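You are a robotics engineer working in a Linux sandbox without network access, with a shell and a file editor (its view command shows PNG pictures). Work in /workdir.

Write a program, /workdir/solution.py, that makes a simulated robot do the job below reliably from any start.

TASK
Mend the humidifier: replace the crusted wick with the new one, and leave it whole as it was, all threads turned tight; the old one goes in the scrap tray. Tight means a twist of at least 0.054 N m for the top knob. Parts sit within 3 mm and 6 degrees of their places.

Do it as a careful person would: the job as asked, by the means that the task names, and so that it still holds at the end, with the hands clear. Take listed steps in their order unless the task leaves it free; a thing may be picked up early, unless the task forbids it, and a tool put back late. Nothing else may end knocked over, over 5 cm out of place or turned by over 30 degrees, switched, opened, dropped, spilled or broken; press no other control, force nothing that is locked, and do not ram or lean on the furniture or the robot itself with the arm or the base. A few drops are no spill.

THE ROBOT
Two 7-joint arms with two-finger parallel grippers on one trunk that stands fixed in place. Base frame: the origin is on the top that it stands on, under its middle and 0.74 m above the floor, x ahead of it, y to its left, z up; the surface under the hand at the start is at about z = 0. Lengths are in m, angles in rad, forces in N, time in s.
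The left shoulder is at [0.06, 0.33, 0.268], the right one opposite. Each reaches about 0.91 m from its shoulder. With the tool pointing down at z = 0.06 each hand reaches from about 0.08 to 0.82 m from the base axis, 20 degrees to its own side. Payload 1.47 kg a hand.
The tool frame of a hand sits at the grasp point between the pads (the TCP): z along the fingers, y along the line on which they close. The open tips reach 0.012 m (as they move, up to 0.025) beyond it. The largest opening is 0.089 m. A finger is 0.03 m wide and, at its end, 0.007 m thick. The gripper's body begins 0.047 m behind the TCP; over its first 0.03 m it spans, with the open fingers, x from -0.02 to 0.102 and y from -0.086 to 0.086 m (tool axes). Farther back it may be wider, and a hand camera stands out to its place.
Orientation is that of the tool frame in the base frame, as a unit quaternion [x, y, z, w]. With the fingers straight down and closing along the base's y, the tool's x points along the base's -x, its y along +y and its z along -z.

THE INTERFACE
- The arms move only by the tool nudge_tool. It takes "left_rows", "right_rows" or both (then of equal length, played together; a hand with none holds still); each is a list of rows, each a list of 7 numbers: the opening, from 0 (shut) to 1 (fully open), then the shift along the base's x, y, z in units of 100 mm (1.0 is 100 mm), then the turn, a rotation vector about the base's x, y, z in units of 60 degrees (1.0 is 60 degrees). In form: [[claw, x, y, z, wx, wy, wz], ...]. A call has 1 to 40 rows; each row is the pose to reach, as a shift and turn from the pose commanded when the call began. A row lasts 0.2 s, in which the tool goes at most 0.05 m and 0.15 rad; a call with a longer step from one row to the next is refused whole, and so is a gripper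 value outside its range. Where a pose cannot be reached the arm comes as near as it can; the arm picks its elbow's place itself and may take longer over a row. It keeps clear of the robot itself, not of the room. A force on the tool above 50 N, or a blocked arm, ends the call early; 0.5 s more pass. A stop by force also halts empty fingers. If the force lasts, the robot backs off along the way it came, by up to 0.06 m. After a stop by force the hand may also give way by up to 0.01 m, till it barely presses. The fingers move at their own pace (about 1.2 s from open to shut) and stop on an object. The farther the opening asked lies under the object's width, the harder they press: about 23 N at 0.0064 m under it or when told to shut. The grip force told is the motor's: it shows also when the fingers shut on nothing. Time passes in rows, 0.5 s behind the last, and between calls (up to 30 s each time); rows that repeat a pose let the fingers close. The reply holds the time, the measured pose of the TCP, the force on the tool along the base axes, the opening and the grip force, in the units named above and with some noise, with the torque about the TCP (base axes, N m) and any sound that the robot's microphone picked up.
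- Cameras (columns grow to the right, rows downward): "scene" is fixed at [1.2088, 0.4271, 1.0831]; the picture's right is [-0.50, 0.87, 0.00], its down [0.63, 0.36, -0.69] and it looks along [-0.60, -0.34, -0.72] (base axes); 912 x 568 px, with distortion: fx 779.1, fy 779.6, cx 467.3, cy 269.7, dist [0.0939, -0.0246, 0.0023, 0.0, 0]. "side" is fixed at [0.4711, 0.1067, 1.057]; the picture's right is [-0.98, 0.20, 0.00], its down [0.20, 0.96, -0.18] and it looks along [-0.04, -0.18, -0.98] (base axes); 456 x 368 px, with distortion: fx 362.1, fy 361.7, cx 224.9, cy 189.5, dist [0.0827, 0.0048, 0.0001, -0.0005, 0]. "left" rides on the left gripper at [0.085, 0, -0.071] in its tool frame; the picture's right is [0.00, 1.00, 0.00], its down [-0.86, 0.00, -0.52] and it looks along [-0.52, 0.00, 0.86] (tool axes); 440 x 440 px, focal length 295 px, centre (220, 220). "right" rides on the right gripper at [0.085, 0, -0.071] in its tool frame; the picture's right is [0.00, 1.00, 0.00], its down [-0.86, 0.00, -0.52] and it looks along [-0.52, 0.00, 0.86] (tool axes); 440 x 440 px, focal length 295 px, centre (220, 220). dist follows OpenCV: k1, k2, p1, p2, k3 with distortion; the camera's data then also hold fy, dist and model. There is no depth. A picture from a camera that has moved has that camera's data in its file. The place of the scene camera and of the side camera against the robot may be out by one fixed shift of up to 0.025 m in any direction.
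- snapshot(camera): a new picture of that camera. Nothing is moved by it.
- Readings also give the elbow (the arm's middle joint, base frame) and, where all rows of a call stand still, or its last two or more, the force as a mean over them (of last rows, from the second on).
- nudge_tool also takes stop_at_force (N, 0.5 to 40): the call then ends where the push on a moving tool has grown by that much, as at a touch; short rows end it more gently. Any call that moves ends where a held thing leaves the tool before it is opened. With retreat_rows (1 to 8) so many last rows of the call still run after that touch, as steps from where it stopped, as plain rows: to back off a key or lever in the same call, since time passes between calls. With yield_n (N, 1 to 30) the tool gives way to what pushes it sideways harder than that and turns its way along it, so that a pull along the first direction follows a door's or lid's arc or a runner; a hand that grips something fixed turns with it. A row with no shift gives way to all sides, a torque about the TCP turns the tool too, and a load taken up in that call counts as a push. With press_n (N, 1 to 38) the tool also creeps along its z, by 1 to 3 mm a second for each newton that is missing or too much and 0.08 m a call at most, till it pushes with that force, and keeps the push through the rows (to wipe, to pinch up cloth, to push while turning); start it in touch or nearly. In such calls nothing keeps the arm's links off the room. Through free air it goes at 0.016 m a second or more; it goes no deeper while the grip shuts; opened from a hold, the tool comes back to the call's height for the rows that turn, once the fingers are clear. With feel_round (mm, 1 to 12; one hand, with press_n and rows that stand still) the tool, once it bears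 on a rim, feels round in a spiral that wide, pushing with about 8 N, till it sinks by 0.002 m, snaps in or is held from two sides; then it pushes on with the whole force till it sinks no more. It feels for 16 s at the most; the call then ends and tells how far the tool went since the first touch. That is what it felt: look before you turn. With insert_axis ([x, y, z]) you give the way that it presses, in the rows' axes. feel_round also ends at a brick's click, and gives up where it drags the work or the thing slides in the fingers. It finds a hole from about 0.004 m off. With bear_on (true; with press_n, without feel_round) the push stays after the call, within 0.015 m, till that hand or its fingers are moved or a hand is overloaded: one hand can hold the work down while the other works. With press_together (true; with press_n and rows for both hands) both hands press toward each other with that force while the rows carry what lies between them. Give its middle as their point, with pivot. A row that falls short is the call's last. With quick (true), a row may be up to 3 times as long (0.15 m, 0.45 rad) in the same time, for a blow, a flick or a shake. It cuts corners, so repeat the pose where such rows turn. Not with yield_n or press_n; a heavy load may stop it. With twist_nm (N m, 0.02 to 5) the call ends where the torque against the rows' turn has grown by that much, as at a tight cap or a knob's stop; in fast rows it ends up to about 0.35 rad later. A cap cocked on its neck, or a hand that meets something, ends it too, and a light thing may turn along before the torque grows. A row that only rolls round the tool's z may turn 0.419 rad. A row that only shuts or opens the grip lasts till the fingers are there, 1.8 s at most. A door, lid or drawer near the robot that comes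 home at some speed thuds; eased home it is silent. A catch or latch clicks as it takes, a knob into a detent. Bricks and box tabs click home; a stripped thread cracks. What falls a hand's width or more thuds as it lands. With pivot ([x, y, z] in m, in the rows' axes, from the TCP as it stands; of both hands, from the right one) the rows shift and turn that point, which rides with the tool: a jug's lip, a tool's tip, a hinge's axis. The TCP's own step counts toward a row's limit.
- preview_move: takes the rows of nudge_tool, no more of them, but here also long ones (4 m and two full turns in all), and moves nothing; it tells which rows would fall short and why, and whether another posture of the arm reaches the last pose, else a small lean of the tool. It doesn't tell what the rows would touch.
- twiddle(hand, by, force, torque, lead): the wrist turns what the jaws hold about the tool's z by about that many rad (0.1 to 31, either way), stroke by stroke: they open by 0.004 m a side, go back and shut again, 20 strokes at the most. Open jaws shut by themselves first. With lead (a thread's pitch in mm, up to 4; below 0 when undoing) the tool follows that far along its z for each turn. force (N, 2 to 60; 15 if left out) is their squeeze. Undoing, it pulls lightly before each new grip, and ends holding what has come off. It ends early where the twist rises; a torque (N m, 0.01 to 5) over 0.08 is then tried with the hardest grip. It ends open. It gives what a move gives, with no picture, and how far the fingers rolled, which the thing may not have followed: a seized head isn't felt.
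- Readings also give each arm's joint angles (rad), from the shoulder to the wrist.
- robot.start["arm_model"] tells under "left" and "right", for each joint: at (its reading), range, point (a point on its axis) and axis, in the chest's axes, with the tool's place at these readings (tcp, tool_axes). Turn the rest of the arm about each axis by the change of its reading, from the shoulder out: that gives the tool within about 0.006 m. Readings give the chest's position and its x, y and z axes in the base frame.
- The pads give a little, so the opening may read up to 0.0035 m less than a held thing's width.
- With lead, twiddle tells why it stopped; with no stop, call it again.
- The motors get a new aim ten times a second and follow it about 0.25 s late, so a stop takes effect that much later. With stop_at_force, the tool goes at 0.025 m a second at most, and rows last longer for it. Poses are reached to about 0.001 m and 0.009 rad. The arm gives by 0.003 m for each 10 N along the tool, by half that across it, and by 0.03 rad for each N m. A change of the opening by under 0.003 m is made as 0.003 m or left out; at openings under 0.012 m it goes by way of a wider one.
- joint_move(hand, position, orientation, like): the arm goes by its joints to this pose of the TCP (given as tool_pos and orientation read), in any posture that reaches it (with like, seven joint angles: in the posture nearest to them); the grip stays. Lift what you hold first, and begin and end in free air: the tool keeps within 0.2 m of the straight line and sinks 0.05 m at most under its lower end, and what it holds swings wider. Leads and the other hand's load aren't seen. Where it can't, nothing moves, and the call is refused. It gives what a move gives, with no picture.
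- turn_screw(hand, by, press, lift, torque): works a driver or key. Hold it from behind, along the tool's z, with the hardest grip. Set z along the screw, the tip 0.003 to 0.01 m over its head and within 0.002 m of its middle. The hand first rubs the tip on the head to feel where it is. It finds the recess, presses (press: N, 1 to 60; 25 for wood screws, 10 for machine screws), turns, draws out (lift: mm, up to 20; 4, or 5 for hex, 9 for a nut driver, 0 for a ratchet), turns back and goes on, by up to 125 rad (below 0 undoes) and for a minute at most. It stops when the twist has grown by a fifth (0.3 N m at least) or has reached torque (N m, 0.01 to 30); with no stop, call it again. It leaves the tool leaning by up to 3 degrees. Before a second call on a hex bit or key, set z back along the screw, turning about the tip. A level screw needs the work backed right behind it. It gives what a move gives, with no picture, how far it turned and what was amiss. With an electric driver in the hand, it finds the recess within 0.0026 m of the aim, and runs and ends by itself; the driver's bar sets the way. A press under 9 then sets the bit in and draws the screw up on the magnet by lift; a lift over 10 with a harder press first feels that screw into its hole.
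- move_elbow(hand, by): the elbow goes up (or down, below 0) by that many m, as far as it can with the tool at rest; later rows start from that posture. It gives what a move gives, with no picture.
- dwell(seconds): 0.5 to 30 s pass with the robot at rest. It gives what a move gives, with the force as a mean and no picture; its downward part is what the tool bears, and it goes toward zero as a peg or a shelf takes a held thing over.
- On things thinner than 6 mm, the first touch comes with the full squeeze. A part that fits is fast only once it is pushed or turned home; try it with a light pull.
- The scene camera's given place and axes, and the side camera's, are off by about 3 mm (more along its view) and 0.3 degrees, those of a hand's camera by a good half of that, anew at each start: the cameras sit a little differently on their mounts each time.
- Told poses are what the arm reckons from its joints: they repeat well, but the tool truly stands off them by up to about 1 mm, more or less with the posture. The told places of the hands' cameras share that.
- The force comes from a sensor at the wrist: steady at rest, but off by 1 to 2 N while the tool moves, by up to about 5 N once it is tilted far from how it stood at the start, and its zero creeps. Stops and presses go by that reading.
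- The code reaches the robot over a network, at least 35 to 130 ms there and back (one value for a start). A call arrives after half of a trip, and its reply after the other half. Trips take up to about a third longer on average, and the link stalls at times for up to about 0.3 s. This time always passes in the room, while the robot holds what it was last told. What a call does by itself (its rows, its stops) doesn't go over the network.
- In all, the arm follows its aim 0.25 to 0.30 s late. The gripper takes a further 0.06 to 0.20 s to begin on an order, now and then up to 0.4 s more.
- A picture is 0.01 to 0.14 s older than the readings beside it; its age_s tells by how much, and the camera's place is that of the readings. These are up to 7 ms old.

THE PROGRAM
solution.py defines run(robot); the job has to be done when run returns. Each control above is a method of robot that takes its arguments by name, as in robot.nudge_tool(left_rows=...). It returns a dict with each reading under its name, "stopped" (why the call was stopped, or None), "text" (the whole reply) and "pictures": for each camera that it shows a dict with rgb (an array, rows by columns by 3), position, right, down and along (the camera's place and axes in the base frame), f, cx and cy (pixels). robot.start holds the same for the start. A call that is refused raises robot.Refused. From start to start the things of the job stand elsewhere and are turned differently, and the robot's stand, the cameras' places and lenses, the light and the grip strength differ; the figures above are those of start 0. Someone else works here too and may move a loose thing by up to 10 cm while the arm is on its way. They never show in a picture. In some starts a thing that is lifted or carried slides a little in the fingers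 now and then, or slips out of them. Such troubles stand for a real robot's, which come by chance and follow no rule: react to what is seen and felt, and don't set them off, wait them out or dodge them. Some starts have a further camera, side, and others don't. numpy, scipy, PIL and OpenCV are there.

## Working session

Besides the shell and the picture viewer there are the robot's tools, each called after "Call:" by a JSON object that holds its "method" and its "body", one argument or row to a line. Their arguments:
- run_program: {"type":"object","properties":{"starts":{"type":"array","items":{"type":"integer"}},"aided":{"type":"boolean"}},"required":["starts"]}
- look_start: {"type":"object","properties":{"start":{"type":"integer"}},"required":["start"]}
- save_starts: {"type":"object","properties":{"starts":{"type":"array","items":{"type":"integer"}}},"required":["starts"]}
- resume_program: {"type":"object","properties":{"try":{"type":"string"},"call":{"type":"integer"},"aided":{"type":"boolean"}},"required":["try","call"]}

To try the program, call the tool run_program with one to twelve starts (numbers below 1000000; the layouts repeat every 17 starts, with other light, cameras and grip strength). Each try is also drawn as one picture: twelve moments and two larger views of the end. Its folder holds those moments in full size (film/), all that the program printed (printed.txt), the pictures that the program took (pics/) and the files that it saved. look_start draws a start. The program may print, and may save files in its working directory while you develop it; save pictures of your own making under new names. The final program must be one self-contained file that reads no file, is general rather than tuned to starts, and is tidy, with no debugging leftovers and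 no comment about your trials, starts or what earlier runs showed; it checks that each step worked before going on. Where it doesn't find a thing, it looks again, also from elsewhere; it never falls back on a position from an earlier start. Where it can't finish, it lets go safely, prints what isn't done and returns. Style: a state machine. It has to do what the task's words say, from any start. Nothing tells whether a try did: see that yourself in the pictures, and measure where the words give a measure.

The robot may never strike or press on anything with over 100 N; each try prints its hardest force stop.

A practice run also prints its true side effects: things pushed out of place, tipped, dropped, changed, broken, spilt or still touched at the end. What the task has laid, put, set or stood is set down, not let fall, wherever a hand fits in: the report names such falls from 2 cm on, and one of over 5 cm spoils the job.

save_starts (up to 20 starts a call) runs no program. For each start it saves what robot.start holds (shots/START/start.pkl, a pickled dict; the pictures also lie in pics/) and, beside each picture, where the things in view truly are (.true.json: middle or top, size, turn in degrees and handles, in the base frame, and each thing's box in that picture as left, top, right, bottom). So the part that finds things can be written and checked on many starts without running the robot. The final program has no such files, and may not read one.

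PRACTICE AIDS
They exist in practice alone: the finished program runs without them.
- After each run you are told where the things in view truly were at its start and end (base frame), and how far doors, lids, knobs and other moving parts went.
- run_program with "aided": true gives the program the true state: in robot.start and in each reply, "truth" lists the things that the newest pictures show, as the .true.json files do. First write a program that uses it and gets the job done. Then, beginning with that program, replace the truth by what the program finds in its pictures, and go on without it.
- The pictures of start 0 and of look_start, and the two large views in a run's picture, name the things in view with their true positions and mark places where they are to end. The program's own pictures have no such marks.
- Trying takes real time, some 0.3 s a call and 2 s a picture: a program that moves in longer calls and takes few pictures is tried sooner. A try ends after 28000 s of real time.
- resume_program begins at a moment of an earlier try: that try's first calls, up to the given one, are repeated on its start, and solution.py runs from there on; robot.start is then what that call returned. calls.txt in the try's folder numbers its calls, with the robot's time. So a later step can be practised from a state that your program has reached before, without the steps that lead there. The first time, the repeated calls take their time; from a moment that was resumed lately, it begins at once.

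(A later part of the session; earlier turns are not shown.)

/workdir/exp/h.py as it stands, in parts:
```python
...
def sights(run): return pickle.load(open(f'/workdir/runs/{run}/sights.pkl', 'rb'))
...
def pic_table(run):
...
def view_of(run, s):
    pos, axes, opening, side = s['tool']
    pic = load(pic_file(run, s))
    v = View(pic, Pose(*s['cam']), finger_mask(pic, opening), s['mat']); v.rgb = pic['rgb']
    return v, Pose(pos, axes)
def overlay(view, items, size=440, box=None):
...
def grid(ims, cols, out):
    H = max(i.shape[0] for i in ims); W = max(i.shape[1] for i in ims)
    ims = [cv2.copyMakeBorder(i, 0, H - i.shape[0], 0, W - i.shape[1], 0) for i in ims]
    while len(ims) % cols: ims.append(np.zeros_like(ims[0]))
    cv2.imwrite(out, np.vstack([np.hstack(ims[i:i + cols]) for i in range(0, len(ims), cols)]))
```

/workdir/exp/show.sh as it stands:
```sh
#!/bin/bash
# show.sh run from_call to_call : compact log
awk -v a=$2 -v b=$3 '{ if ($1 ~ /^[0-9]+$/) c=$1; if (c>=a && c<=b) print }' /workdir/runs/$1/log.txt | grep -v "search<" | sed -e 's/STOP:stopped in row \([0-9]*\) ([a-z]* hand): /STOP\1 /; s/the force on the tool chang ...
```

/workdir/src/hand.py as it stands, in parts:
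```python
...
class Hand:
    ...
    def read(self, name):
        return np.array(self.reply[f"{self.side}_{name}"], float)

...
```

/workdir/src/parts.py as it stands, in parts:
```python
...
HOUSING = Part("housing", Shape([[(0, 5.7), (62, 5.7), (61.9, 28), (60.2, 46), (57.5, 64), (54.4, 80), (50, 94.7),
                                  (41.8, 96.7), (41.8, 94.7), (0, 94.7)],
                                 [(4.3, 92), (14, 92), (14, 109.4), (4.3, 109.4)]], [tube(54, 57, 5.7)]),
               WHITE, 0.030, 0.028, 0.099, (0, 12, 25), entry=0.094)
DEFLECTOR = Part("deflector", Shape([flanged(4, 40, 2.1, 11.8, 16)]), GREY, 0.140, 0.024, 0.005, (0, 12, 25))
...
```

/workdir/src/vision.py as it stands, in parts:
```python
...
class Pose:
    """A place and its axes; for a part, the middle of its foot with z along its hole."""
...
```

Call:
{"method": "run_program", "body": {
  "starts": [35,36,37,38,39,40,41,42,43,44,45,46],
  "aided": true
}}

```text
start 35: the program ran to its end; ended at 573 s after 365 calls; force stops 0; side effects: none; picture: runs/016_start35/film.png
truly, at the start (base frame, m): humidifier water bowl middle [0.642, -0.006, 0.094], turned -145.0 degrees; new wick middle [0.381, -0.048, 0.039], turned -121.0 degrees; wick retainer middle [0.642, -0.006, 0.085], turned -145.0 degrees; fan cartridge middle [0.641, -0.007, 0.104], turned -145.0 degrees; humidifier housing middle [0.642, -0.006, 0.094], turned -145.0 degrees; air deflector middle [0.642, -0.006, 0.157], turned -145.0 degrees; top knob middle [0.642, -0.006, 0.176], turned -145.0 degrees; scrap top [0.424, 0.059, 0.013], turned -177.0 degrees; scrap tray middle [0.424, 0.059, 0.02], turned -177.0 degrees; humidifier leaflet middle [0.559, -0.338, 0.133], turned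 179.0 degrees
truly, at the end (base frame, m): humidifier water bowl middle [0.62, 0.003, 0.094], turned -145.0 degrees; new wick middle [0.62, 0.002, 0.047], turned -90.0 degrees; wick retainer middle [0.619, 0.003, 0.085], turned -150.0 degrees; fan cartridge middle [0.642, 0.166, 0.016], turned 177.0 degrees; fan spacer middle [0.68, 0.104, 0.017], turned -149.0 degrees; humidifier housing middle [0.39, 0.234, 0.055], turned -132.0 degrees; air deflector middle [0.735, 0.279, 0.009], turned -122.0 degrees; top knob middle [0.449, -0.065, 0.018], turned 134.0 degrees; crusted wick middle [0.416, 0.057, 0.043], turned -153.0 degrees; scrap top [0.424, 0.059, 0.013], turned -177.0 degrees; humidifier project board middle [0.633, -0.015, 0.005], turned -177.0 degrees; scrap tray middle [0.424, 0.059, 0.02], turned -177.0 degrees; humidifier leaflet middle [0.559, -0.338, 0.133], turned 179.0 degrees
   SAB dropped deflector at [734.3 279.9 109.1]
Setback: the deflector has slipped from the fingers.
   ASTRAY truth deflector {'centre': [0.744, 0.269, 0.009], 'tilt': 0, 'foot_top_z': [0.0, 0.017]} last [734.6 280.1   0. ]
   SAB dropped deflector at [743.5 269.5 172.2]
Setback: the deflector has slipped from the fingers.
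   ASTRAY truth deflector {'centre': [0.735, 0.277, 0.009], 'tilt': 0, 'foot_top_z': [0.0, 0.017]} last [745.7 271.4   0. ]
   SAB dropped spacer at [624.    2.4 225.3]
Setback: the spacer has slipped from the fingers.
   ASTRAY truth spacer {'centre': [0.623, 0.002, 0.124], 'tilt': 0, 'foot_top_z': [0.116, 0.132]} last [623.9   2.4   9. ]
   SAB dropped fan at [593.1 216.4 223.5]
Setback: the fan has slipped from the fingers.
   ASTRAY truth fan {'centre': [0.642, 0.166, 0.017], 'tilt': 161, 'foot_top_z': [-0.009, 0.042]} last [601.  219.8   0. ]
Setback: the fan is not in its place.
   ASTRAY truth fan {'centre': [0.642, 0.166, 0.017], 'tilt': 161, 'foot_top_z': [-0.009, 0.042]} last [647.1 167.9   9.8]
Setback: the fan is not in its place.
   ASTRAY truth fan {'centre': [0.642, 0.166, 0.017], 'tilt': 161, 'foot_top_z': [-0.009, 0.042]} last [646.8 169.3  -0.7]
Setback: the fingers missed the fan.
Setback: the fingers missed the fan.
Setback: the fingers missed the fan.
Setback: the fingers missed the fan.
Setback: the fingers missed the fan.
Setback: the fingers missed the fan.
The job is not done, as the fingers missed the fan.
 - not mounted: fan, spacer, housing, deflector, knob
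 - the knob is not tight
 - the humidifier is not back in its place
END t 572.9 calls 365 cpu 53.932652357

start 36: the program ran to its end; ended at 211 s after 136 calls; force stops 0; side effects: none; picture: runs/016_start36/film.png
truly, at the start (base frame, m): humidifier water bowl middle [0.356, 0.006, 0.094], turned 14.0 degrees; new wick middle [0.622, 0.127, 0.039], turned 157.0 degrees; wick retainer middle [0.356, 0.006, 0.085], turned 14.0 degrees; fan cartridge middle [0.357, 0.006, 0.104], turned 14.0 degrees; humidifier housing middle [0.356, 0.006, 0.094], turned 14.0 degrees; air deflector middle [0.356, 0.006, 0.157], turned 14.0 degrees; top knob middle [0.356, 0.006, 0.176], turned 14.0 degrees; scrap top [0.604, -0.047, 0.013], turned -2.0 degrees; humidifier leaflet middle [0.407, 0.339, 0.133], turned -1.0 degrees; humidifier project board middle [0.402, 0.045, 0.005], turned -2.0 degrees; scrap tray middle [0.604, -0.047, 0.02], turned -2.0 degrees
truly, at the end (base frame, m): 
   SAB dropped deflector at [ 540.3 -215.5  167.4]
Setback: the deflector has slipped from the fingers.
Setback: the fingers missed the deflector.
Setback: the fingers missed the deflector.
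Setback: the fingers missed the deflector.
Setback: the fingers missed the deflector.
Setback: the fingers missed the deflector.
Setback: the fingers missed the deflector.
The job is not done, as the fingers missed the deflector.
 - the old wick is not in the scrap tray
 - not mounted: new wick, deflector, knob
 - the knob is not tight
END t 210.8 calls 136 cpu 8.159581587

start 37: the program ran to its end; ended at 184 s after 111 calls; force stops 0; side effects: hu housing on the floor; picture: runs/016_start37/film.png
truly, at the start (base frame, m): humidifier water bowl middle [0.574, 0.044, 0.094], turned 177.0 degrees; new wick middle [0.377, -0.127, 0.039], turned 32.0 degrees; fan cartridge middle [0.574, 0.045, 0.104], turned 177.0 degrees; humidifier housing middle [0.574, 0.044, 0.094], turned 177.0 degrees; air deflector middle [0.574, 0.044, 0.157], turned 177.0 degrees; top knob middle [0.574, 0.044, 0.176], turned 177.0 degrees; scrap top [0.404, 0.097, 0.013], turned -179.0 degrees; scrap tray middle [0.404, 0.097, 0.02], turned -179.0 degrees
truly, at the end (base frame, m): humidifier water bowl middle [0.575, 0.045, 0.094], turned 177.0 degrees; new wick middle [0.377, -0.127, 0.039], turned 32.0 degrees; wick retainer middle [0.575, 0.045, 0.085], turned 177.0 degrees; fan cartridge middle [0.574, 0.045, 0.104], turned 177.0 degrees; fan spacer middle [0.575, 0.045, 0.124], turned 177.0 degrees; humidifier housing middle [-0.58, 1.272, -0.682], turned -47.0 degrees; air deflector middle [0.721, 0.236, 0.009], turned -161.0 degrees; top knob middle [0.404, -0.02, 0.018], turned 104.0 degrees; crusted wick middle [0.575, 0.045, 0.047], turned 177.0 degrees; scrap top [0.404, 0.097, 0.013], turned -179.0 degrees; scrap tray middle [0.404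, 0.097, 0.02], turned -179.0 degrees
   SAB dropped housing at [482.5 190.1 320.5]
Setback: the housing has slipped from the fingers.
   ASTRAY truth housing {'centre': [-0.622, 1.315, -0.682], 'tilt': 94, 'foot_top_z': [-0.773, -0.591]} last [481.8 190.    0. ]
The job is not done, as the hand can't get at the housing.
 - the old wick is not in the scrap tray
 - not mounted: new wick, housing, deflector, knob
 - the knob is not tight
END t 183.8 calls 111 cpu 10.828792606

start 38: the program ran to its end; ended at 269 s after 186 calls; force stops 0; side effects: none; picture: runs/016_start38/film.png
truly, at the start (base frame, m): humidifier water bowl middle [0.621, -0.083, 0.094], turned 167.0 degrees; new wick middle [0.496, 0.05, 0.039], turned 94.0 degrees; fan cartridge middle [0.62, -0.082, 0.104], turned 167.0 degrees; humidifier housing middle [0.621, -0.083, 0.094], turned 167.0 degrees; air deflector middle [0.621, -0.083, 0.157], turned 167.0 degrees; top knob middle [0.621, -0.083, 0.176], turned 167.0 degrees; scrap top [0.336, 0.082, 0.013], turned 180.0 degrees; humidifier leaflet middle [0.581, -0.288, 0.133], turned 178.0 degrees; scrap tray middle [0.336, 0.082, 0.02], turned 180.0 degrees; humidifier project board middle [0.541, -0.004, 0.005], turned 180.0 degrees
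truly, at the end (base frame, m): humidifier water bowl middle [0.583, -0.054, 0.094], turned 168.0 degrees; new wick middle [0.496, 0.05, 0.039], turned 94.0 degrees; wick retainer middle [0.583, -0.053, 0.085], turned 168.0 degrees; fan cartridge middle [0.582, -0.053, 0.104], turned 168.0 degrees; fan spacer middle [0.571, 0.05, 0.019], turned -145.0 degrees; humidifier housing middle [0.675, 0.07, 0.064], turned -173.0 degrees; air deflector middle [0.45, 0.235, 0.009], turned -167.0 degrees; top knob middle [0.45, -0.005, 0.018], turned 112.0 degrees; crusted wick middle [0.583, -0.054, 0.047], turned 168.0 degrees; scrap top [0.336, 0.082, 0.013], turned 180.0 degrees; humidifier project board middle [0.541, -0.004, 0.005], turned 180.0 degrees; scrap tray middle [0.336, 0.082, 0.02], turned 180.0 degrees
   SAB dropped deflector at [719.1 220.2 227.3]
Setback: the deflector has slipped from the fingers.
   ASTRAY truth deflector {'centre': [0.697, 0.178, 0.015], 'tilt': 9, 'foot_top_z': [-0.002, 0.031]} last [719.4 220.4   0. ]
   SAB dropped deflector at [697.3 182.3 203.9]
Setback: the deflector has slipped from the fingers.
   ASTRAY truth deflector {'centre': [0.699, 0.175, 0.015], 'tilt': 10, 'foot_top_z': [-0.001, 0.032]} last [697.4 177.7   0. ]
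   SAB dropped housing at [581.3 -53.8 265.6]
Setback: the housing has slipped from the fingers.
   ASTRAY truth housing {'centre': [0.583, -0.053, 0.094], 'tilt': 0, 'foot_top_z': [0.039, 0.149]} last [583.2 -53.5   9. ]
   SAB dropped spacer at [539.3 114.7 226.4]
Setback: the spacer has slipped from the fingers.
   ASTRAY truth spacer {'centre': [0.571, 0.05, 0.019], 'tilt': 90, 'foot_top_z': [0.005, 0.033]} last [540. 115.   9.]
The job is not done, as the hand can't get at the spacer.
 - the old wick is not in the scrap tray
 - not mounted: new wick, spacer, housing, deflector, knob
 - the knob is not tight
 - the humidifier is not back in its place
END t 269.4 calls 186 cpu 14.804604337

start 39: the program ran to its end; ended at 703 s after 477 calls; force stops 0; side effects: none; picture: runs/016_start39/film.png
truly, at the start (base frame, m): humidifier water bowl middle [0.667, -0.085, 0.094], turned -137.0 degrees; new wick middle [0.505, -0.108, 0.039], turned 67.0 degrees; wick retainer middle [0.667, -0.085, 0.085], turned -137.0 degrees; fan cartridge middle [0.666, -0.085, 0.104], turned -137.0 degrees; humidifier housing middle [0.667, -0.085, 0.094], turned -137.0 degrees; air deflector middle [0.667, -0.085, 0.157], turned -137.0 degrees; top knob middle [0.667, -0.085, 0.176], turned -137.0 degrees; scrap top [0.388, 0.085, 0.013], turned 180.0 degrees; scrap tray middle [0.388, 0.085, 0.02], turned 180.0 degrees; humidifier project board middle [0.592, -0.001, 0.005], turned 180.0 degrees; humidifier leaflet middle [0.577, -0.29, 0.133], turned -179.0 degrees
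truly, at the end (base frame, m): humidifier water bowl middle [0.668, -0.088, 0.094], turned -138.0 degrees; new wick middle [0.666, -0.089, 0.047], turned 78.0 degrees; wick retainer middle [0.667, -0.088, 0.085], turned -139.0 degrees; fan cartridge middle [0.667, -0.088, 0.104], turned -125.0 degrees; humidifier housing middle [0.667, -0.088, 0.094], turned -132.0 degrees; air deflector middle [0.667, -0.088, 0.157], turned -157.0 degrees; top knob middle [0.668, -0.088, 0.176], turned 60.0 degrees; crusted wick middle [0.377, 0.084, 0.043], turned -131.0 degrees; scrap top [0.388, 0.085, 0.013], turned 180.0 degrees; scrap tray middle [0.388, 0.085, 0.02], turned 180.0 degrees; humidifier project board middle [0.592, -0.002, 0.005], turned 180.0 degrees
   SAB dropped deflector at [708.1 194.2 227.1]
Setback: the deflector has slipped from the fingers.
   ASTRAY truth deflector {'centre': [0.687, 0.186, 0.014], 'tilt': 8, 'foot_top_z': [-0.002, 0.031]} last [708.  194.1   0. ]
   SAB dropped deflector at [687.5 189.1 203. ]
Setback: the deflector has slipped from the fingers.
   ASTRAY truth deflector {'centre': [0.69, 0.192, 0.014], 'tilt': 8, 'foot_top_z': [-0.002, 0.029]} last [687.6 185.    0. ]
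   SAB dropped fan at [603.1  39.3 236. ]
Setback: the fan has slipped from the fingers.
   ASTRAY truth fan {'centre': [0.613, -0.017, 0.104], 'tilt': 0, 'foot_top_z': [0.092, 0.116]} last [610.8  42.    9. ]
   SAB dropped fan at [605.4 -19.3 207. ]
Setback: the fan has slipped from the fingers.
   ASTRAY truth fan {'centre': [0.612, -0.017, 0.104], 'tilt': 0, 'foot_top_z': [0.092, 0.116]} last [613.1 -17.4   9. ]
   SAB dropped spacer at [570.6 114.6 124. ]
Setback: the spacer has slipped from the fingers.
   ASTRAY truth spacer {'centre': [0.565, 0.116, 0.017], 'tilt': 0, 'foot_top_z': [0.009, 0.025]} last [570.1 114.4   9. ]
Setback: the fingers have come off the knob.
Setback: the humidifier stands elsewhere.
The humidifier has its new wick and is closed tight; the old wick is in the scrap tray.
END t 703.1 calls 477 cpu 27.382430173

start 40: the program ran to its end; ended at 361 s after 237 calls; force stops 0; side effects: hu old wick was dropped, not set down; picture: runs/016_start40/film.png
truly, at the start (base frame, m): humidifier water bowl middle [0.432, 0.012, 0.094], turned 9.0 degrees; new wick middle [0.611, 0.187, 0.039], turned 26.0 degrees; wick retainer middle [0.432, 0.012, 0.085], turned 9.0 degrees; fan cartridge middle [0.433, 0.012, 0.104], turned 9.0 degrees; fan spacer middle [0.432, 0.012, 0.124], turned 9.0 degrees; humidifier housing middle [0.432, 0.012, 0.094], turned 9.0 degrees; air deflector middle [0.432, 0.012, 0.157], turned 9.0 degrees; top knob middle [0.432, 0.012, 0.176], turned 9.0 degrees; scrap top [0.63, -0.031, 0.013], turned 2.0 degrees; humidifier leaflet middle [0.401, 0.337, 0.133], turned 0.0 degrees; humidifier project board middle [0.422, 0.047, 0.005], turned 2.0 degrees
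truly, at the end (base frame, m): humidifier water bowl middle [0.434, 0.013, 0.094], turned 9.0 degrees; new wick middle [0.611, 0.187, 0.039], turned 26.0 degrees; wick retainer middle [0.314, 0.115, 0.017], turned 28.0 degrees; fan cartridge middle [0.271, -0.019, 0.021], turned 26.0 degrees; fan spacer middle [0.36, -0.079, 0.017], turned 7.0 degrees; humidifier housing middle [0.435, -0.2, 0.055], turned -14.0 degrees; air deflector middle [0.6, -0.199, 0.009], turned -18.0 degrees; top knob middle [0.54, 0.116, 0.018], turned 12.0 degrees; crusted wick middle [0.483, -0.128, 0.032], turned -123.0 degrees; scrap top [0.633, -0.03, 0.013], turned 2.0 degrees; scrap tray middle [0.633, -0.03, 0.02], turned 2.0 degrees; humidifier project board middle [0.422, 0.047, 0.005], turned 2.0 degrees; humidifier leaflet middle [0.401, 0.337, 0.133], turned 0.0 degrees
   SAB dropped fan at [427.   12.8 237.6]
Setback: the fan has slipped from the fingers.
   ASTRAY truth fan {'centre': [0.435, 0.013, 0.104], 'tilt': 0, 'foot_top_z': [0.092, 0.116]} last [435.1  12.4   9. ]
   SAB dropped fan at [425.8  12.6 237.2]
Setback: the fan has slipped from the fingers.
   ASTRAY truth fan {'centre': [0.435, 0.012, 0.104], 'tilt': 0, 'foot_top_z': [0.092, 0.116]} last [434.6  12.3   9. ]
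   SAB dropped old wick at [545.4 -14.8 267.4]
Setback: the old wick has slipped from the fingers.
   ASTRAY truth old wick {'centre': [0.483, -0.128, 0.032], 'tilt': 101, 'foot_top_z': [0.0, 0.065]} last [536.6  -7.9   9. ]
Setback: the old wick is not in its place.
   ASTRAY truth old wick {'centre': [0.483, -0.128, 0.032], 'tilt': 101, 'foot_top_z': [0.0, 0.065]} last [ 478.8 -134.1   -1.7]
Setback: the old wick is not in its place.
   ASTRAY truth old wick {'centre': [0.483, -0.128, 0.032], 'tilt': 101, 'foot_top_z': [0.0, 0.065]} last [ 478.3 -124.1   12.9]
Setback: the old wick is not in its place.
   ASTRAY truth old wick {'centre': [0.483, -0.128, 0.032], 'tilt': 101, 'foot_top_z': [0.0, 0.065]} last [ 487.6 -114.6    4. ]
The job is not done, as the hand can't get at the old wick.
 - the old wick is not in the scrap tray
 - not mounted: new wick, retainer, fan, spacer, housing, deflector, knob
 - the knob is not tight
END t 361.4 calls 237 cpu 33.557748865

start 41: the program ran to its end; ended at 642 s after 443 calls; force stops 0; side effects: none; picture: runs/016_start41/film.png
truly, at the start (base frame, m): humidifier water bowl middle [0.503, -0.015, 0.094], turned 151.0 degrees; new wick middle [0.334, -0.152, 0.039], turned -36.0 degrees; wick retainer middle [0.503, -0.015, 0.085], turned 151.0 degrees; fan cartridge middle [0.502, -0.014, 0.104], turned 151.0 degrees; humidifier housing middle [0.503, -0.015, 0.094], turned 151.0 degrees; air deflector middle [0.503, -0.015, 0.157], turned 151.0 degrees; top knob middle [0.503, -0.015, 0.176], turned 151.0 degrees; scrap top [0.333, 0.053, 0.013], turned -176.0 degrees; humidifier leaflet middle [0.504, -0.344, 0.133], turned 179.0 degrees; scrap tray middle [0.333, 0.053, 0.02], turned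 -176.0 degrees; humidifier project board middle [0.543, -0.019, 0.005], turned -176.0 degrees
truly, at the end (base frame, m): humidifier water bowl middle [0.51, -0.015, 0.094], turned 149.0 degrees; new wick middle [0.509, -0.015, 0.047], turned -15.0 degrees; wick retainer middle [0.51, -0.015, 0.085], turned 148.0 degrees; fan cartridge middle [0.51, -0.014, 0.104], turned 146.0 degrees; humidifier housing middle [0.51, -0.015, 0.094], turned 142.0 degrees; air deflector middle [0.51, -0.016, 0.157], turned 131.0 degrees; top knob middle [0.51, -0.015, 0.176], turned 65.0 degrees; crusted wick middle [0.332, 0.052, 0.043], turned 143.0 degrees; scrap top [0.334, 0.052, 0.013], turned -176.0 degrees; scrap tray middle [0.334, 0.052, 0.02], turned -176.0 degrees; humidifier project board middle [0.544, -0.019, 0.005], turned -176.0 degrees; humidifier leaflet middle [0.504, -0.344, 0.133], turned 179.0 degrees
   SAB dropped deflector at [689.8 220.1 227. ]
Setback: the deflector has slipped from the fingers.
   ASTRAY truth deflector {'centre': [0.662, 0.188, 0.013], 'tilt': 7, 'foot_top_z': [-0.001, 0.028]} last [689.6 220.2   0. ]
   SAB dropped deflector at [663.  191.6 174.6]
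Setback: the deflector has slipped from the fingers.
   ASTRAY truth deflector {'centre': [0.659, 0.196, 0.009], 'tilt': 0, 'foot_top_z': [0.0, 0.017]} last [663.9 187.9   0. ]
   SAB dropped housing at [503.2 -14.8 277.3]
Setback: the housing has slipped from the fingers.
   ASTRAY truth housing {'centre': [0.503, -0.015, 0.094], 'tilt': 0, 'foot_top_z': [0.039, 0.149]} last [503.4 -14.3   9. ]
   SAB dropped housing at [503.5 -15.  277.7]
Setback: the housing has slipped from the fingers.
   ASTRAY truth housing {'centre': [0.504, -0.015, 0.094], 'tilt': 0, 'foot_top_z': [0.039, 0.149]} last [503.3 -15.    9. ]
   SAB dropped knob at [507.2 -14.  225.5]
Setback: the knob has slipped from the fingers.
   ASTRAY truth knob {'centre': [0.505, -0.014, 0.183], 'tilt': 0, 'foot_top_z': [0.174, 0.193]} last [505.6 -15.2   9. ]
The humidifier has its new wick and is closed tight; the old wick is in the scrap tray.
END t 642.1 calls 443 cpu 24.056239889

start 42: the program ran to its end; ended at 654 s after 447 calls; force stops 0; side effects: none; picture: runs/016_start42/film.png
truly, at the start (base frame, m): humidifier water bowl middle [0.548, -0.101, 0.094], turned 176.0 degrees; new wick middle [0.307, -0.157, 0.039], turned 169.0 degrees; fan cartridge middle [0.548, -0.101, 0.104], turned 176.0 degrees; humidifier housing middle [0.548, -0.101, 0.094], turned 176.0 degrees; air deflector middle [0.548, -0.101, 0.157], turned 176.0 degrees; top knob middle [0.548, -0.101, 0.176], turned 176.0 degrees; scrap top [0.322, 0.064, 0.013], turned 179.0 degrees; humidifier leaflet middle [0.513, -0.328, 0.133], turned -179.0 degrees; scrap tray middle [0.322, 0.064, 0.02], turned 179.0 degrees; humidifier project board middle [0.526, -0.024, 0.005], turned 179.0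 degrees
truly, at the end (base frame, m): humidifier water bowl middle [0.549, -0.098, 0.094], turned 176.0 degrees; new wick middle [0.548, -0.097, 0.047], turned -169.0 degrees; fan cartridge middle [0.548, -0.098, 0.104], turned -141.0 degrees; humidifier housing middle [0.549, -0.098, 0.094], turned 172.0 degrees; air deflector middle [0.549, -0.098, 0.157], turned 177.0 degrees; top knob middle [0.549, -0.098, 0.176], turned 20.0 degrees; crusted wick middle [0.313, 0.066, 0.043], turned 173.0 degrees; scrap top [0.322, 0.064, 0.013], turned 179.0 degrees; scrap tray middle [0.322, 0.064, 0.02], turned 179.0 degrees; humidifier project board middle [0.526, -0.024, 0.005], turned 179.0 degrees; humidifier leaflet middle [0.513, -0.328, 0.133], turned -179.0 degrees
   SAB dropped housing at [ 546.7 -101.2  266. ]
Setback: the housing has slipped from the fingers.
   ASTRAY truth housing {'centre': [0.55, -0.102, 0.094], 'tilt': 0, 'foot_top_z': [0.039, 0.149]} last [ 549.5 -101.4    9. ]
   SAB dropped housing at [ 548.1 -100.7  324.2]
Setback: the housing has slipped from the fingers.
   ASTRAY truth housing {'centre': [0.549, -0.102, 0.094], 'tilt': 0, 'foot_top_z': [0.039, 0.149]} last [ 550.  -100.1    9. ]
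   SAB dropped spacer at [562.3 -49.8 225.7]
Setback: the spacer has slipped from the fingers.
   ASTRAY truth spacer {'centre': [0.592, 0.006, 0.017], 'tilt': 180, 'foot_top_z': [0.009, 0.025]} last [562.3 -49.7   9. ]
   SAB dropped fan at [639.3  59.1 236.9]
Setback: the fan has slipped from the fingers.
   ASTRAY truth fan {'centre': [0.635, 0.053, 0.021], 'tilt': 0, 'foot_top_z': [0.009, 0.033]} last [645.6  61.7   9. ]
   SAB dropped fan at [627.5  50.3 236.9]
Setback: the fan has slipped from the fingers.
   ASTRAY truth fan {'centre': [0.637, 0.05, 0.021], 'tilt': 0, 'foot_top_z': [0.009, 0.033]} last [635.6  53.1   9. ]
The humidifier has its new wick and is closed tight; the old wick is in the scrap tray.
END t 654.3 calls 447 cpu 24.556197293

start 43: the program ran to its end; ended at 186 s after 124 calls; force stops 0; side effects: none; picture: runs/016_start43/film.png
truly, at the start (base frame, m): humidifier water bowl middle [0.461, 0.1, 0.094], turned -39.0 degrees; new wick middle [0.649, 0.073, 0.039], turned -137.0 degrees; wick retainer middle [0.461, 0.1, 0.085], turned -39.0 degrees; fan cartridge middle [0.461, 0.1, 0.104], turned -39.0 degrees; humidifier housing middle [0.461, 0.1, 0.094], turned -39.0 degrees; air deflector middle [0.461, 0.1, 0.157], turned -39.0 degrees; top knob middle [0.461, 0.1, 0.176], turned -39.0 degrees; scrap top [0.63, -0.062, 0.013], turned 0.0 degrees; humidifier leaflet middle [0.402, 0.329, 0.133], turned -4.0 degrees; humidifier project board middle [0.424, 0.021, 0.005], turned 0.0 degrees
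truly, at the end (base frame, m): humidifier water bowl middle [0.461, 0.101, 0.094], turned -39.0 degrees; new wick middle [0.649, 0.073, 0.039], turned -137.0 degrees; wick retainer middle [0.461, 0.101, 0.085], turned -39.0 degrees; fan cartridge middle [0.462, 0.101, 0.104], turned -39.0 degrees; fan spacer middle [0.461, 0.101, 0.124], turned -39.0 degrees; humidifier housing middle [0.485, -0.185, 0.06], turned -69.0 degrees; air deflector middle [0.224, -0.02, 0.018], turned -24.0 degrees; top knob middle [0.33, 0.026, 0.018], turned 179.0 degrees; crusted wick middle [0.461, 0.101, 0.047], turned -39.0 degrees; scrap top [0.63, -0.062, 0.013], turned 0.0 degrees; scrap tray middle [0.63, -0.062, 0.02], turned 0.0 degrees; humidifier project board middle [0.424, 0.021, 0.005], turned 0.0 degrees; humidifier leaflet middle [0.402, 0.329, 0.133], turned -4.0 degrees
   SAB dropped housing at [ 463.4 -147.3  321.1]
Setback: the housing has slipped from the fingers.
   ASTRAY truth housing {'centre': [0.485, -0.185, 0.06], 'tilt': 6, 'foot_top_z': [-0.002, 0.122]} last [ 464.1 -147.8    0. ]
Setback: the housing is not in its place.
   ASTRAY truth housing {'centre': [0.485, -0.185, 0.06], 'tilt': 6, 'foot_top_z': [-0.002, 0.122]} last [461.3 100.5  39.3]
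Setback: the housing is not in its place.
   ASTRAY truth housing {'centre': [0.485, -0.185, 0.06], 'tilt': 6, 'foot_top_z': [-0.002, 0.122]} last [ 471.5 -159.1   40.3]
The job is not done, as the housing is not to be seen.
 - the old wick is not in the scrap tray
 - not mounted: new wick, housing, deflector, knob
 - the knob is not tight
END t 186.2 calls 124 cpu 10.732890002

start 44: the program ran to its end; ended at 594 s after 405 calls; force stops 0; side effects: none; picture: runs/016_start44/film.png
truly, at the start (base frame, m): humidifier water bowl middle [0.366, 0.009, 0.094], turned 34.0 degrees; new wick middle [0.587, 0.118, 0.039], turned 81.0 degrees; wick retainer middle [0.366, 0.009, 0.085], turned 34.0 degrees; fan cartridge middle [0.367, 0.009, 0.104], turned 34.0 degrees; fan spacer middle [0.366, 0.009, 0.124], turned 34.0 degrees; humidifier housing middle [0.366, 0.009, 0.094], turned 34.0 degrees; air deflector middle [0.366, 0.009, 0.157], turned 34.0 degrees; top knob middle [0.366, 0.009, 0.176], turned 34.0 degrees; scrap top [0.566, -0.029, 0.013], turned 0.0 degrees; humidifier leaflet middle [0.395, 0.345, 0.133], turned 1.0 degrees; humidifier project board middle [0.36, 0.055, 0.005], turned 0.0 degrees; scrap tray middle [0.566, -0.029, 0.02], turned 0.0 degrees
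truly, at the end (base frame, m): humidifier water bowl middle [0.366, 0.014, 0.094], turned 31.0 degrees; new wick middle [0.365, 0.015, 0.047], turned 85.0 degrees; fan cartridge middle [0.367, 0.014, 0.104], turned -25.0 degrees; fan spacer middle [0.366, 0.015, 0.124], turned 31.0 degrees; humidifier housing middle [0.366, 0.015, 0.094], turned 17.0 degrees; air deflector middle [0.366, 0.015, 0.157], turned 32.0 degrees; top knob middle [0.366, 0.014, 0.176], turned 73.0 degrees; crusted wick middle [0.567, -0.023, 0.043], turned -26.0 degrees; scrap top [0.566, -0.028, 0.013], turned 0.0 degrees; scrap tray middle [0.566, -0.028, 0.02], turned 0.0 degrees; humidifier leaflet middle [0.395, 0.345, 0.133], turned 1.0 degrees; humidifier project board middle [0.361, 0.055, 0.005], turned 0.0 degrees
   SAB dropped fan at [308.9  -9.3 236.4]
Setback: the fan has slipped from the fingers.
   ASTRAY truth fan {'centre': [0.253, -0.023, 0.021], 'tilt': 0, 'foot_top_z': [0.009, 0.033]} last [316.3  -8.7   9. ]
   SAB dropped fan at [244.3 -23.4 224.8]
Setback: the fan has slipped from the fingers.
   ASTRAY truth fan {'centre': [0.249, -0.028, 0.021], 'tilt': 0, 'foot_top_z': [0.009, 0.033]} last [252.6 -21.4   9. ]
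   SAB dropped housing at [ 480.8 -185.6  320.6]
Setback: the housing has slipped from the fingers.
   ASTRAY truth housing {'centre': [0.496, -0.175, 0.055], 'tilt': 0, 'foot_top_z': [0.0, 0.11]} last [ 480.1 -184.9    0. ]
   SAB dropped deflector at [331.3 161.  154.5]
Setback: the deflector has slipped from the fingers.
   ASTRAY truth deflector {'centre': [0.329, 0.158, 0.018], 'tilt': 0, 'foot_top_z': [0.009, 0.026]} last [331.  160.7   9. ]
The humidifier has its new wick and is closed tight; the old wick is in the scrap tray.
END t 594.3 calls 405 cpu 22.858714469

start 45: the program ran to its end; ended at 743 s after 485 calls; force stops 0; side effects: none; picture: runs/016_start45/film.png
truly, at the start (base frame, m): humidifier water bowl middle [0.68, -0.013, 0.094], turned 140.0 degrees; new wick middle [0.431, -0.084, 0.039], turned 26.0 degrees; wick retainer middle [0.68, -0.013, 0.085], turned 140.0 degrees; fan cartridge middle [0.679, -0.012, 0.104], turned 140.0 degrees; humidifier housing middle [0.68, -0.013, 0.094], turned 140.0 degrees; air deflector middle [0.68, -0.013, 0.157], turned 140.0 degrees; top knob middle [0.68, -0.013, 0.176], turned 140.0 degrees; scrap top [0.437, 0.052, 0.013], turned -174.0 degrees; scrap tray middle [0.437, 0.052, 0.02], turned -174.0 degrees; humidifier leaflet middle [0.628, -0.325, 0.133], turned -179.0 degrees
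truly, at the end (base frame, m): humidifier water bowl middle [0.679, -0.012, 0.094], turned 141.0 degrees; new wick middle [0.679, -0.013, 0.047], turned 46.0 degrees; wick retainer middle [0.679, -0.012, 0.085], turned 146.0 degrees; fan cartridge middle [0.679, -0.011, 0.104], turned 137.0 degrees; humidifier housing middle [0.679, -0.011, 0.094], turned 143.0 degrees; air deflector middle [0.68, -0.012, 0.157], turned 142.0 degrees; top knob middle [0.679, -0.012, 0.176], turned -22.0 degrees; crusted wick middle [0.425, 0.05, 0.043], turned 134.0 degrees; scrap top [0.438, 0.052, 0.013], turned -174.0 degrees; scrap tray middle [0.438, 0.052, 0.02], turned -174.0 degrees; humidifier project board middle [0.65, -0.012, 0.005], turned -174.0 degrees
Setback: the fingers have come off the knob.
Setback: the humidifier stands elsewhere.
   SAB dropped fan at [624.6  20.2 237.2]
Setback: the fan has slipped from the fingers.
   ASTRAY truth fan {'centre': [0.633, 0.024, 0.104], 'tilt': 0, 'foot_top_z': [0.092, 0.116]} last [632.8  22.7   9. ]
   SAB dropped fan at [595.  231.4 237.4]
Setback: the fan has slipped from the fingers.
   ASTRAY truth fan {'centre': [0.625, 0.17, 0.016], 'tilt': 8, 'foot_top_z': [-0.003, 0.034]} last [600.3 235.5   0. ]
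   SAB dropped retainer at [ 577.6 -128.9  128.9]
Setback: the retainer has slipped from the fingers.
   ASTRAY truth retainer {'centre': [0.585, -0.127, 0.017], 'tilt': 0, 'foot_top_z': [0.009, 0.024]} last [ 585.6 -126.3    9. ]
   SAB dropped housing at [733.7 263.4 227.5]
Setback: the housing has slipped from the fingers.
   ASTRAY truth housing {'centre': [0.733, 0.262, 0.055], 'tilt': 0, 'foot_top_z': [0.0, 0.11]} last [735.3 264.7   0. ]
   SAB dropped deflector at [390.8 205.  227. ]
Setback: the deflector has slipped from the fingers.
   ASTRAY truth deflector {'centre': [0.383, 0.213, 0.009], 'tilt': 0, 'foot_top_z': [0.0, 0.017]} last [390.9 205.    0. ]
The humidifier has its new wick and is closed tight; the old wick is in the scrap tray.
END t 742.6 calls 485 cpu 27.536029327

start 46: the program ran to its end; ended at 295 s after 198 calls; force stops 0; side effects: none; picture: runs/016_start46/film.png
truly, at the start (base frame, m): humidifier water bowl middle [0.603, -0.065, 0.094], turned -152.0 degrees; new wick middle [0.555, 0.064, 0.039], turned 109.0 degrees; wick retainer middle [0.603, -0.065, 0.085], turned -152.0 degrees; fan cartridge middle [0.602, -0.066, 0.104], turned -152.0 degrees; humidifier housing middle [0.603, -0.065, 0.094], turned -152.0 degrees; air deflector middle [0.603, -0.065, 0.157], turned -152.0 degrees; top knob middle [0.603, -0.065, 0.176], turned -152.0 degrees; scrap top [0.39, 0.093, 0.013], turned -178.0 degrees; scrap tray middle [0.39, 0.093, 0.02], turned -178.0 degrees; humidifier leaflet middle [0.576, -0.287, 0.133], turned 177.0 degrees; humidifier project board middle [0.598, 0.016, 0.005], turned -178.0 degrees
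truly, at the end (base frame, m): humidifier water bowl middle [0.565, -0.067, 0.094], turned -153.0 degrees; new wick middle [0.522, 0.086, 0.039], turned 103.0 degrees; wick retainer middle [0.565, -0.067, 0.085], turned -153.0 degrees; fan cartridge middle [0.584, 0.047, 0.021], turned -20.0 degrees; humidifier housing middle [0.682, 0.057, 0.064], turned -145.0 degrees; air deflector middle [0.465, 0.25, 0.009], turned -134.0 degrees; top knob middle [0.27, -0.109, 0.009], turned 117.0 degrees; crusted wick middle [0.565, -0.067, 0.047], turned -153.0 degrees; scrap top [0.39, 0.093, 0.013], turned -178.0 degrees; humidifier project board middle [0.598, 0.016, 0.005], turned -178.0 degrees; scrap tray middle [0.39, 0.093, 0.02], turned -178.0 degrees; humidifier leaflet middle [0.576, -0.287, 0.133], turned 177.0 degrees
   SAB dropped deflector at [489.3 171.3 227.3]
Setback: the deflector has slipped from the fingers.
   ASTRAY truth deflector {'centre': [0.503, 0.122, 0.018], 'tilt': 0, 'foot_top_z': [0.009, 0.026]} last [489.6 171.4   9. ]
   SAB dropped housing at [564.  -68.  237.2]
Setback: the housing has slipped from the fingers.
   ASTRAY truth housing {'centre': [0.565, -0.067, 0.094], 'tilt': 0, 'foot_top_z': [0.039, 0.149]} last [566.  -67.2   9. ]
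   SAB dropped housing at [564.6 -67.1 327.8]
Setback: the housing has slipped from the fingers.
   ASTRAY truth housing {'centre': [0.565, -0.069, 0.098], 'tilt': 2, 'foot_top_z': [0.041, 0.156]} last [565.5 -66.6   9. ]
   SAB dropped fan at [584.9  94.5 236.7]
Setback: the fan has slipped from the fingers.
   ASTRAY truth fan {'centre': [0.584, 0.047, 0.021], 'tilt': 180, 'foot_top_z': [0.009, 0.033]} last [593.4  97.3   9. ]
The job is not done, as the hand can't get at the fan.
 - the old wick is not in the scrap tray
 - not mounted: new wick, fan, spacer, housing, deflector, knob
 - the knob is not tight
 - the humidifier is not back in its place
END t 295.0 calls 198 cpu 25.561963882
```

```bash
cd /workdir; exp/show.sh 016_start36 80 104 175; python3 - <<'E'
exec(open('/workdir/exp/h.py').read())
run='016_start36'; S=[s for s in sights(run) if s['part']=='deflector']
ims=[]
for s in S[-12:-8]:
    v,t=view_of(run,s); ims.append(overlay(v,[(DEFLECTOR.shape,Pose(*s['pose']))]))
grid(ims,4,'tmp/a.png')
E
```

```text
 80 t139.0 r n1 p[539.6 -215.4 250.7] miss[-0.4 -0.1 -0.2] az-32 sw45 ti0 F[0.3 -0.4 0. ] Tz0.01 o39.5 el557 [travel<look_from]
 search p81 deflector [549.9 -270.2 9.7] d[9.8 -54.9 9.7] lean 0.0 e0.67 c0.76 [find_astray<recover<run]
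 see p81 deflector [356.5 6.7 149. ] d[0. 0. 0.] lean 0.0 e0.00 c0.00 [find_astray<recover<run]
 see p81 deflector [549.5 -269.7 11.2] d[-0.3 0.4 1.5] lean 0.5 e0.68 c0.75 [find_astray<recover<run]
 82 t140.7 r n4 p[471.3 -326.4 251. ] miss[-0.7 -0.4 0.1] az-44 sw45 ti0 F[0.1 -0.3 0.2] Tz0.01 o39.5 el565 [travel<look_from]
 search p83 deflector [551.6 -268.2 10.4] d[11.6 -52.9 10.4] lean 0.0 e0.68 c0.79 [find_astray<recover<run]
 see p83 deflector [356.5 6.7 149. ] d[0. 0. 0.] lean 0.0 e0.00 c0.00 [find_astray<recover<run]
 see p83 deflector [550.9 -268.2 12.2] d[-0.7 -0. 1.8] lean 0.1 e0.69 c0.78 [find_astray<recover<run]
 84 t143.7 r n7 p[608. -105.4 250.9] miss[-0.1 -0.9 -0. ] az-22 sw45 ti0 F[-0.3 -0.3 -0.1] Tz0.01 o39.5 el515 [travel<look_from]
 search p85 deflector [549.6 -271.8 9. ] d[9.6 -56.5 9. ] lean 0.0 e0.66 c0.81 [find_astray<recover<run]
 see p85 deflector [356.5 6.7 149. ] d[0. 0. 0.] lean 0.0 e0.00 c0.00 [find_astray<recover<run]
 see p85 deflector [549.6 -271. 10.1] d[-0. 0.8 1.2] lean 0.9 e0.69 c0.80 [find_astray<recover<run]
 86 t146.5 r n5 p[539.7 -215.7 350.4] miss[-0.3 -0.4 -0.5] az-31 sw45 ti0 F[-0.3 -0.4 0. ] Tz0.01 o39.5 el558 [travel<look_from]
 search p87 deflector [550.4 -271.1 6.2] d[10.3 -55.8 6.2] lean 0.0 e0.68 c0.75 [find_astray<recover<run]
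 see p87 deflector [356.5 6.7 149. ] d[0. 0. 0.] lean 0.0 e0.00 c0.00 [find_astray<recover<run]
 see p87 deflector [550. -270.6 8.8] d[-0.4 0.5 2.7] lean 1.7 e0.68 c0.75 [find_astray<recover<run]
 search_fallen p81 deflector [550.8 -268.2 12.5] d[0. 0. 0.] lean 0.2 e1.00 c1.00 [find_astray<recover<run]
== fetch call 87 t146 cpu7 held=None stack=5
 89 t150.5 r n4 p[550.9 -268.4 221.1] miss[0. -0.2 0.1] az-38 sw45 ti0 F[0.2 -0.3 0.1] Tz0.01 o39.5 el555 [travel<take]
 see p90 deflector [550.8 -269.1 11.7] d[-0. -0.9 -0.8] lean 0.8 e0.68 c0.79 [find_lying<take<take]
 91 t152.5 r n6 p[550.3 -268.4 91.4] miss[-0.1 0.5 -0.2] az-38 sw45 ti1 F[0.3 -0.3 -0.1] Tz0.00 o39.5 el537 [take<take]
 see p92 deflector [550.1 -269.4 13.2] d[-0.6 -0.3 1.5] lean 0.9 e0.64 c0.88 [find_lying<take<take]
 93 t155.3 r n4 p[549.7 -269.5 42.2] miss[0.1 -0.2 -0.9] az-38 sw45 ti1 F[0.2 -0.2 0.2] Tz0.01 o39.5 el523 stop_ [take<take]
 94 t156.6 r n1 p[549.8 -269.4 42.7] miss[0.2 -0.1 -0.4] az-38 sw45 ti1 F[0.1 -0.2 1. ] Tz0.01 o15.6 el523 [grip<grip]
 95 t157.8 r n1 p[549.7 -269.4 42.5] miss[0.1 -0.1 -0.6] az-38 sw45 ti1 F[0. -0.3 0.2] Tz0.01 o39.5 el523 [grip<grip]
Setback: the fingers missed the deflector.
== fetch call 95 t158 cpu8 held=None stack=5
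 97 t160.2 r n8 p[549.2 -269.6 220.6] miss[-0.4 -0.3 -0.5] az-38 sw45 ti1 F[0.3 -0.4 -0.1] Tz0.01 o39.5 el556 [travel<take]
 see p98 deflector [550.3 -269.1 11.7] d[0.2 0.3 -1.5] lean 0.9 e0.66 c0.78 ERR [0.2 -0.1] z 11.7 ttilt 180 [find_lying<take<take]
 99 t162.3 r n6 p[549.7 -269.2 91.6] miss[-0.1 -0.1 -0. ] az-38 sw45 ti1 F[-0.2 0.1 -0.2] Tz0.01 o39.5 el538 [take<take]
 see p100 deflector [550.7 -268.9 13.7] d[0.4 0.2 2. ] lean 0.5 e0.62 c0.86 ERR [0.7 0.1] z 13.7 ttilt 180 [find_lying<take<take]
 101 t165.2 r n4 p[549.9 -268.6 43.1] miss[-0.6 0.3 -0.5] az-38 sw45 ti1 F[0.1 -0.4 0. ] Tz0.00 o39.5 el523 stop_ [take<take]
 102 t166.8 r n1 p[549.9 -268.6 43.1] miss[-0.6 0.3 -0.5] az-38 sw45 ti1 F[0.2 -0.4 0.1] Tz0.00 o15.6 el523 [grip<grip]
 103 t168.3 r n1 p[549.9 -268.6 43.1] miss[-0.6 0.3 -0.5] az-38 sw45 ti1 F[0.2 -0.4 0.1] Tz0.01 o39.5 el523 [grip<grip]
Setback: the fingers missed the deflector.
== fetch call 103 t168 cpu8 held=None stack=5
```

View /workdir/tmp/a.png

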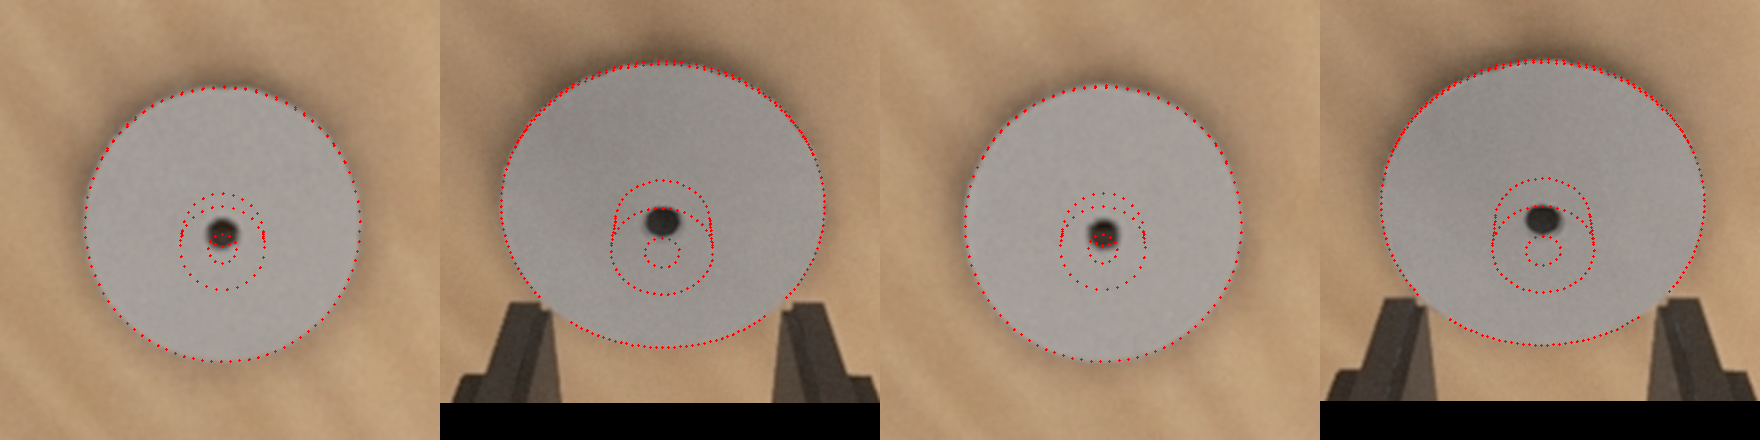

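```bash
cd /workdir; exp/show.sh 016_start43 92 124 165 | grep -v "^ [0-9]"; python3 - <<'E'
exec(open('/workdir/exp/h.py').read())
run='016_start43'; S=[s for s in sights(run) if s['part']=='housing' and s['pic']>94]
ims=[]; done=set()
for s in S:
    if s['pic'] in done or s['pic'] not in pic_table(run): continue
    done.add(s['pic']); v,t=view_of(run,s); ims.append(overlay(v,[(HOUSING.shape,Pose(*s['pose']))],330,box=(0,0,440,440)))
grid(ims[:10],5,'tmp/a.png')
E
```

```text
 SAB dropped housing at [463.4 -147.3 321.1]
Setback: the housing has slipped from the fingers.
== recover call 96 t159 cpu6 held=None stack=4
 ASTRAY truth housing {'centre': [0.485, -0.185, 0.06], 'tilt': 6, 'foot_top_z': [-0.002, 0.122]} last [464.1 -147.8 0. ]
 search housing: None
 see p101 housing [461.5 100.9 39.3] d[0.3 0.4 0.3] lean 0.1 e1.00 c1.00 ERR [-23.6 285.9] z 41.3 ttilt 6 [find_astray<recover<run]
== fetch call 101 t163 cpu6 held=None stack=4
 see p104 housing [461.5 100.6 38.6] d[0.3 0.1 -0.7] lean 0.3 e0.26 c0.03 ERR [-23.2 285.8] z 40.6 ttilt 6 [find_lying<take<take]
Setback: the housing is not in its place.
== recover call 104 t165 cpu6 held=None stack=4
 ASTRAY truth housing {'centre': [0.485, -0.185, 0.06], 'tilt': 6, 'foot_top_z': [-0.002, 0.122]} last [461.3 100.5 39.3]
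 search p109 housing [473.1 -160.1 40.1] d[11.9 -260.6 0.8] lean 0.0 e1.00 c1.00 ERR [-11.9 24.9] z 42.1 ttilt 6 [find_astray<recover<run]
 see p109 housing [464.3 103.9 35.5] d[3. 3.4 -3.5] lean 0.7 e0.24 c0.01 ERR [-20.4 289.4] z 37.5 ttilt 6 [find_astray<recover<run]
 see p109 housing [471.5 -159.1 40.3] d[-1.7 1. 0.3] lean 2.9 e1.00 c1.00 ERR [-10.9 24.8] z 42.3 ttilt 6 [find_astray<recover<run]
== fetch call 109 t169 cpu6 held=None stack=4
 see p112 housing [468.9 -160. 40. ] d[-2.6 -0.9 -0.4] lean 3.5 e0.17 c0.67 ERR [-12.9 24. ] z 42.0 ttilt 6 [find_lying<take<take]
Setback: the housing is not in its place.
== recover call 112 t171 cpu6 held=None stack=4
 ASTRAY truth housing {'centre': [0.485, -0.185, 0.06], 'tilt': 6, 'foot_top_z': [-0.002, 0.122]} last [471.5 -159.1 40.3]
 search housing: None
 see p117 housing [461.3 100.5 39. ] d[0. 0. 0.] lean 0.0 e0.00 c0.00 ERR [-23.7 285.5] z 41.0 ttilt 6 [find_astray<recover<run]
 search housing: None
 see p119 housing [461.3 100.5 39. ] d[0. 0. 0.] lean 0.0 e0.00 c0.00 ERR [-23.7 285.5] z 41.0 ttilt 6 [find_astray<recover<run]
 search housing: None
 see p121 housing [461.8 100.7 37.1] d[0.5 0.2 -1.9] lean 1.1 e0.38 c0.01 ERR [-24.3 285.7] z 39.1 ttilt 6 [find_astray<recover<run]
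 search housing: None
 see p123 housing [460.1 99.6 38.7] d[-1.2 -0.8 -0.3] lean 1.7 e0.90 c0.00 ERR [-24.7 286.2] z 40.7 ttilt 6 [find_astray<recover<run]
 search_fallen housing: None
The job is not done, as the housing is not to be seen.
 - the old wick is not in the scrap tray
 - not mounted: new wick, housing, deflector, knob
 - the knob is not tight
END t 186.2 calls 124 cpu 10.732890002
```

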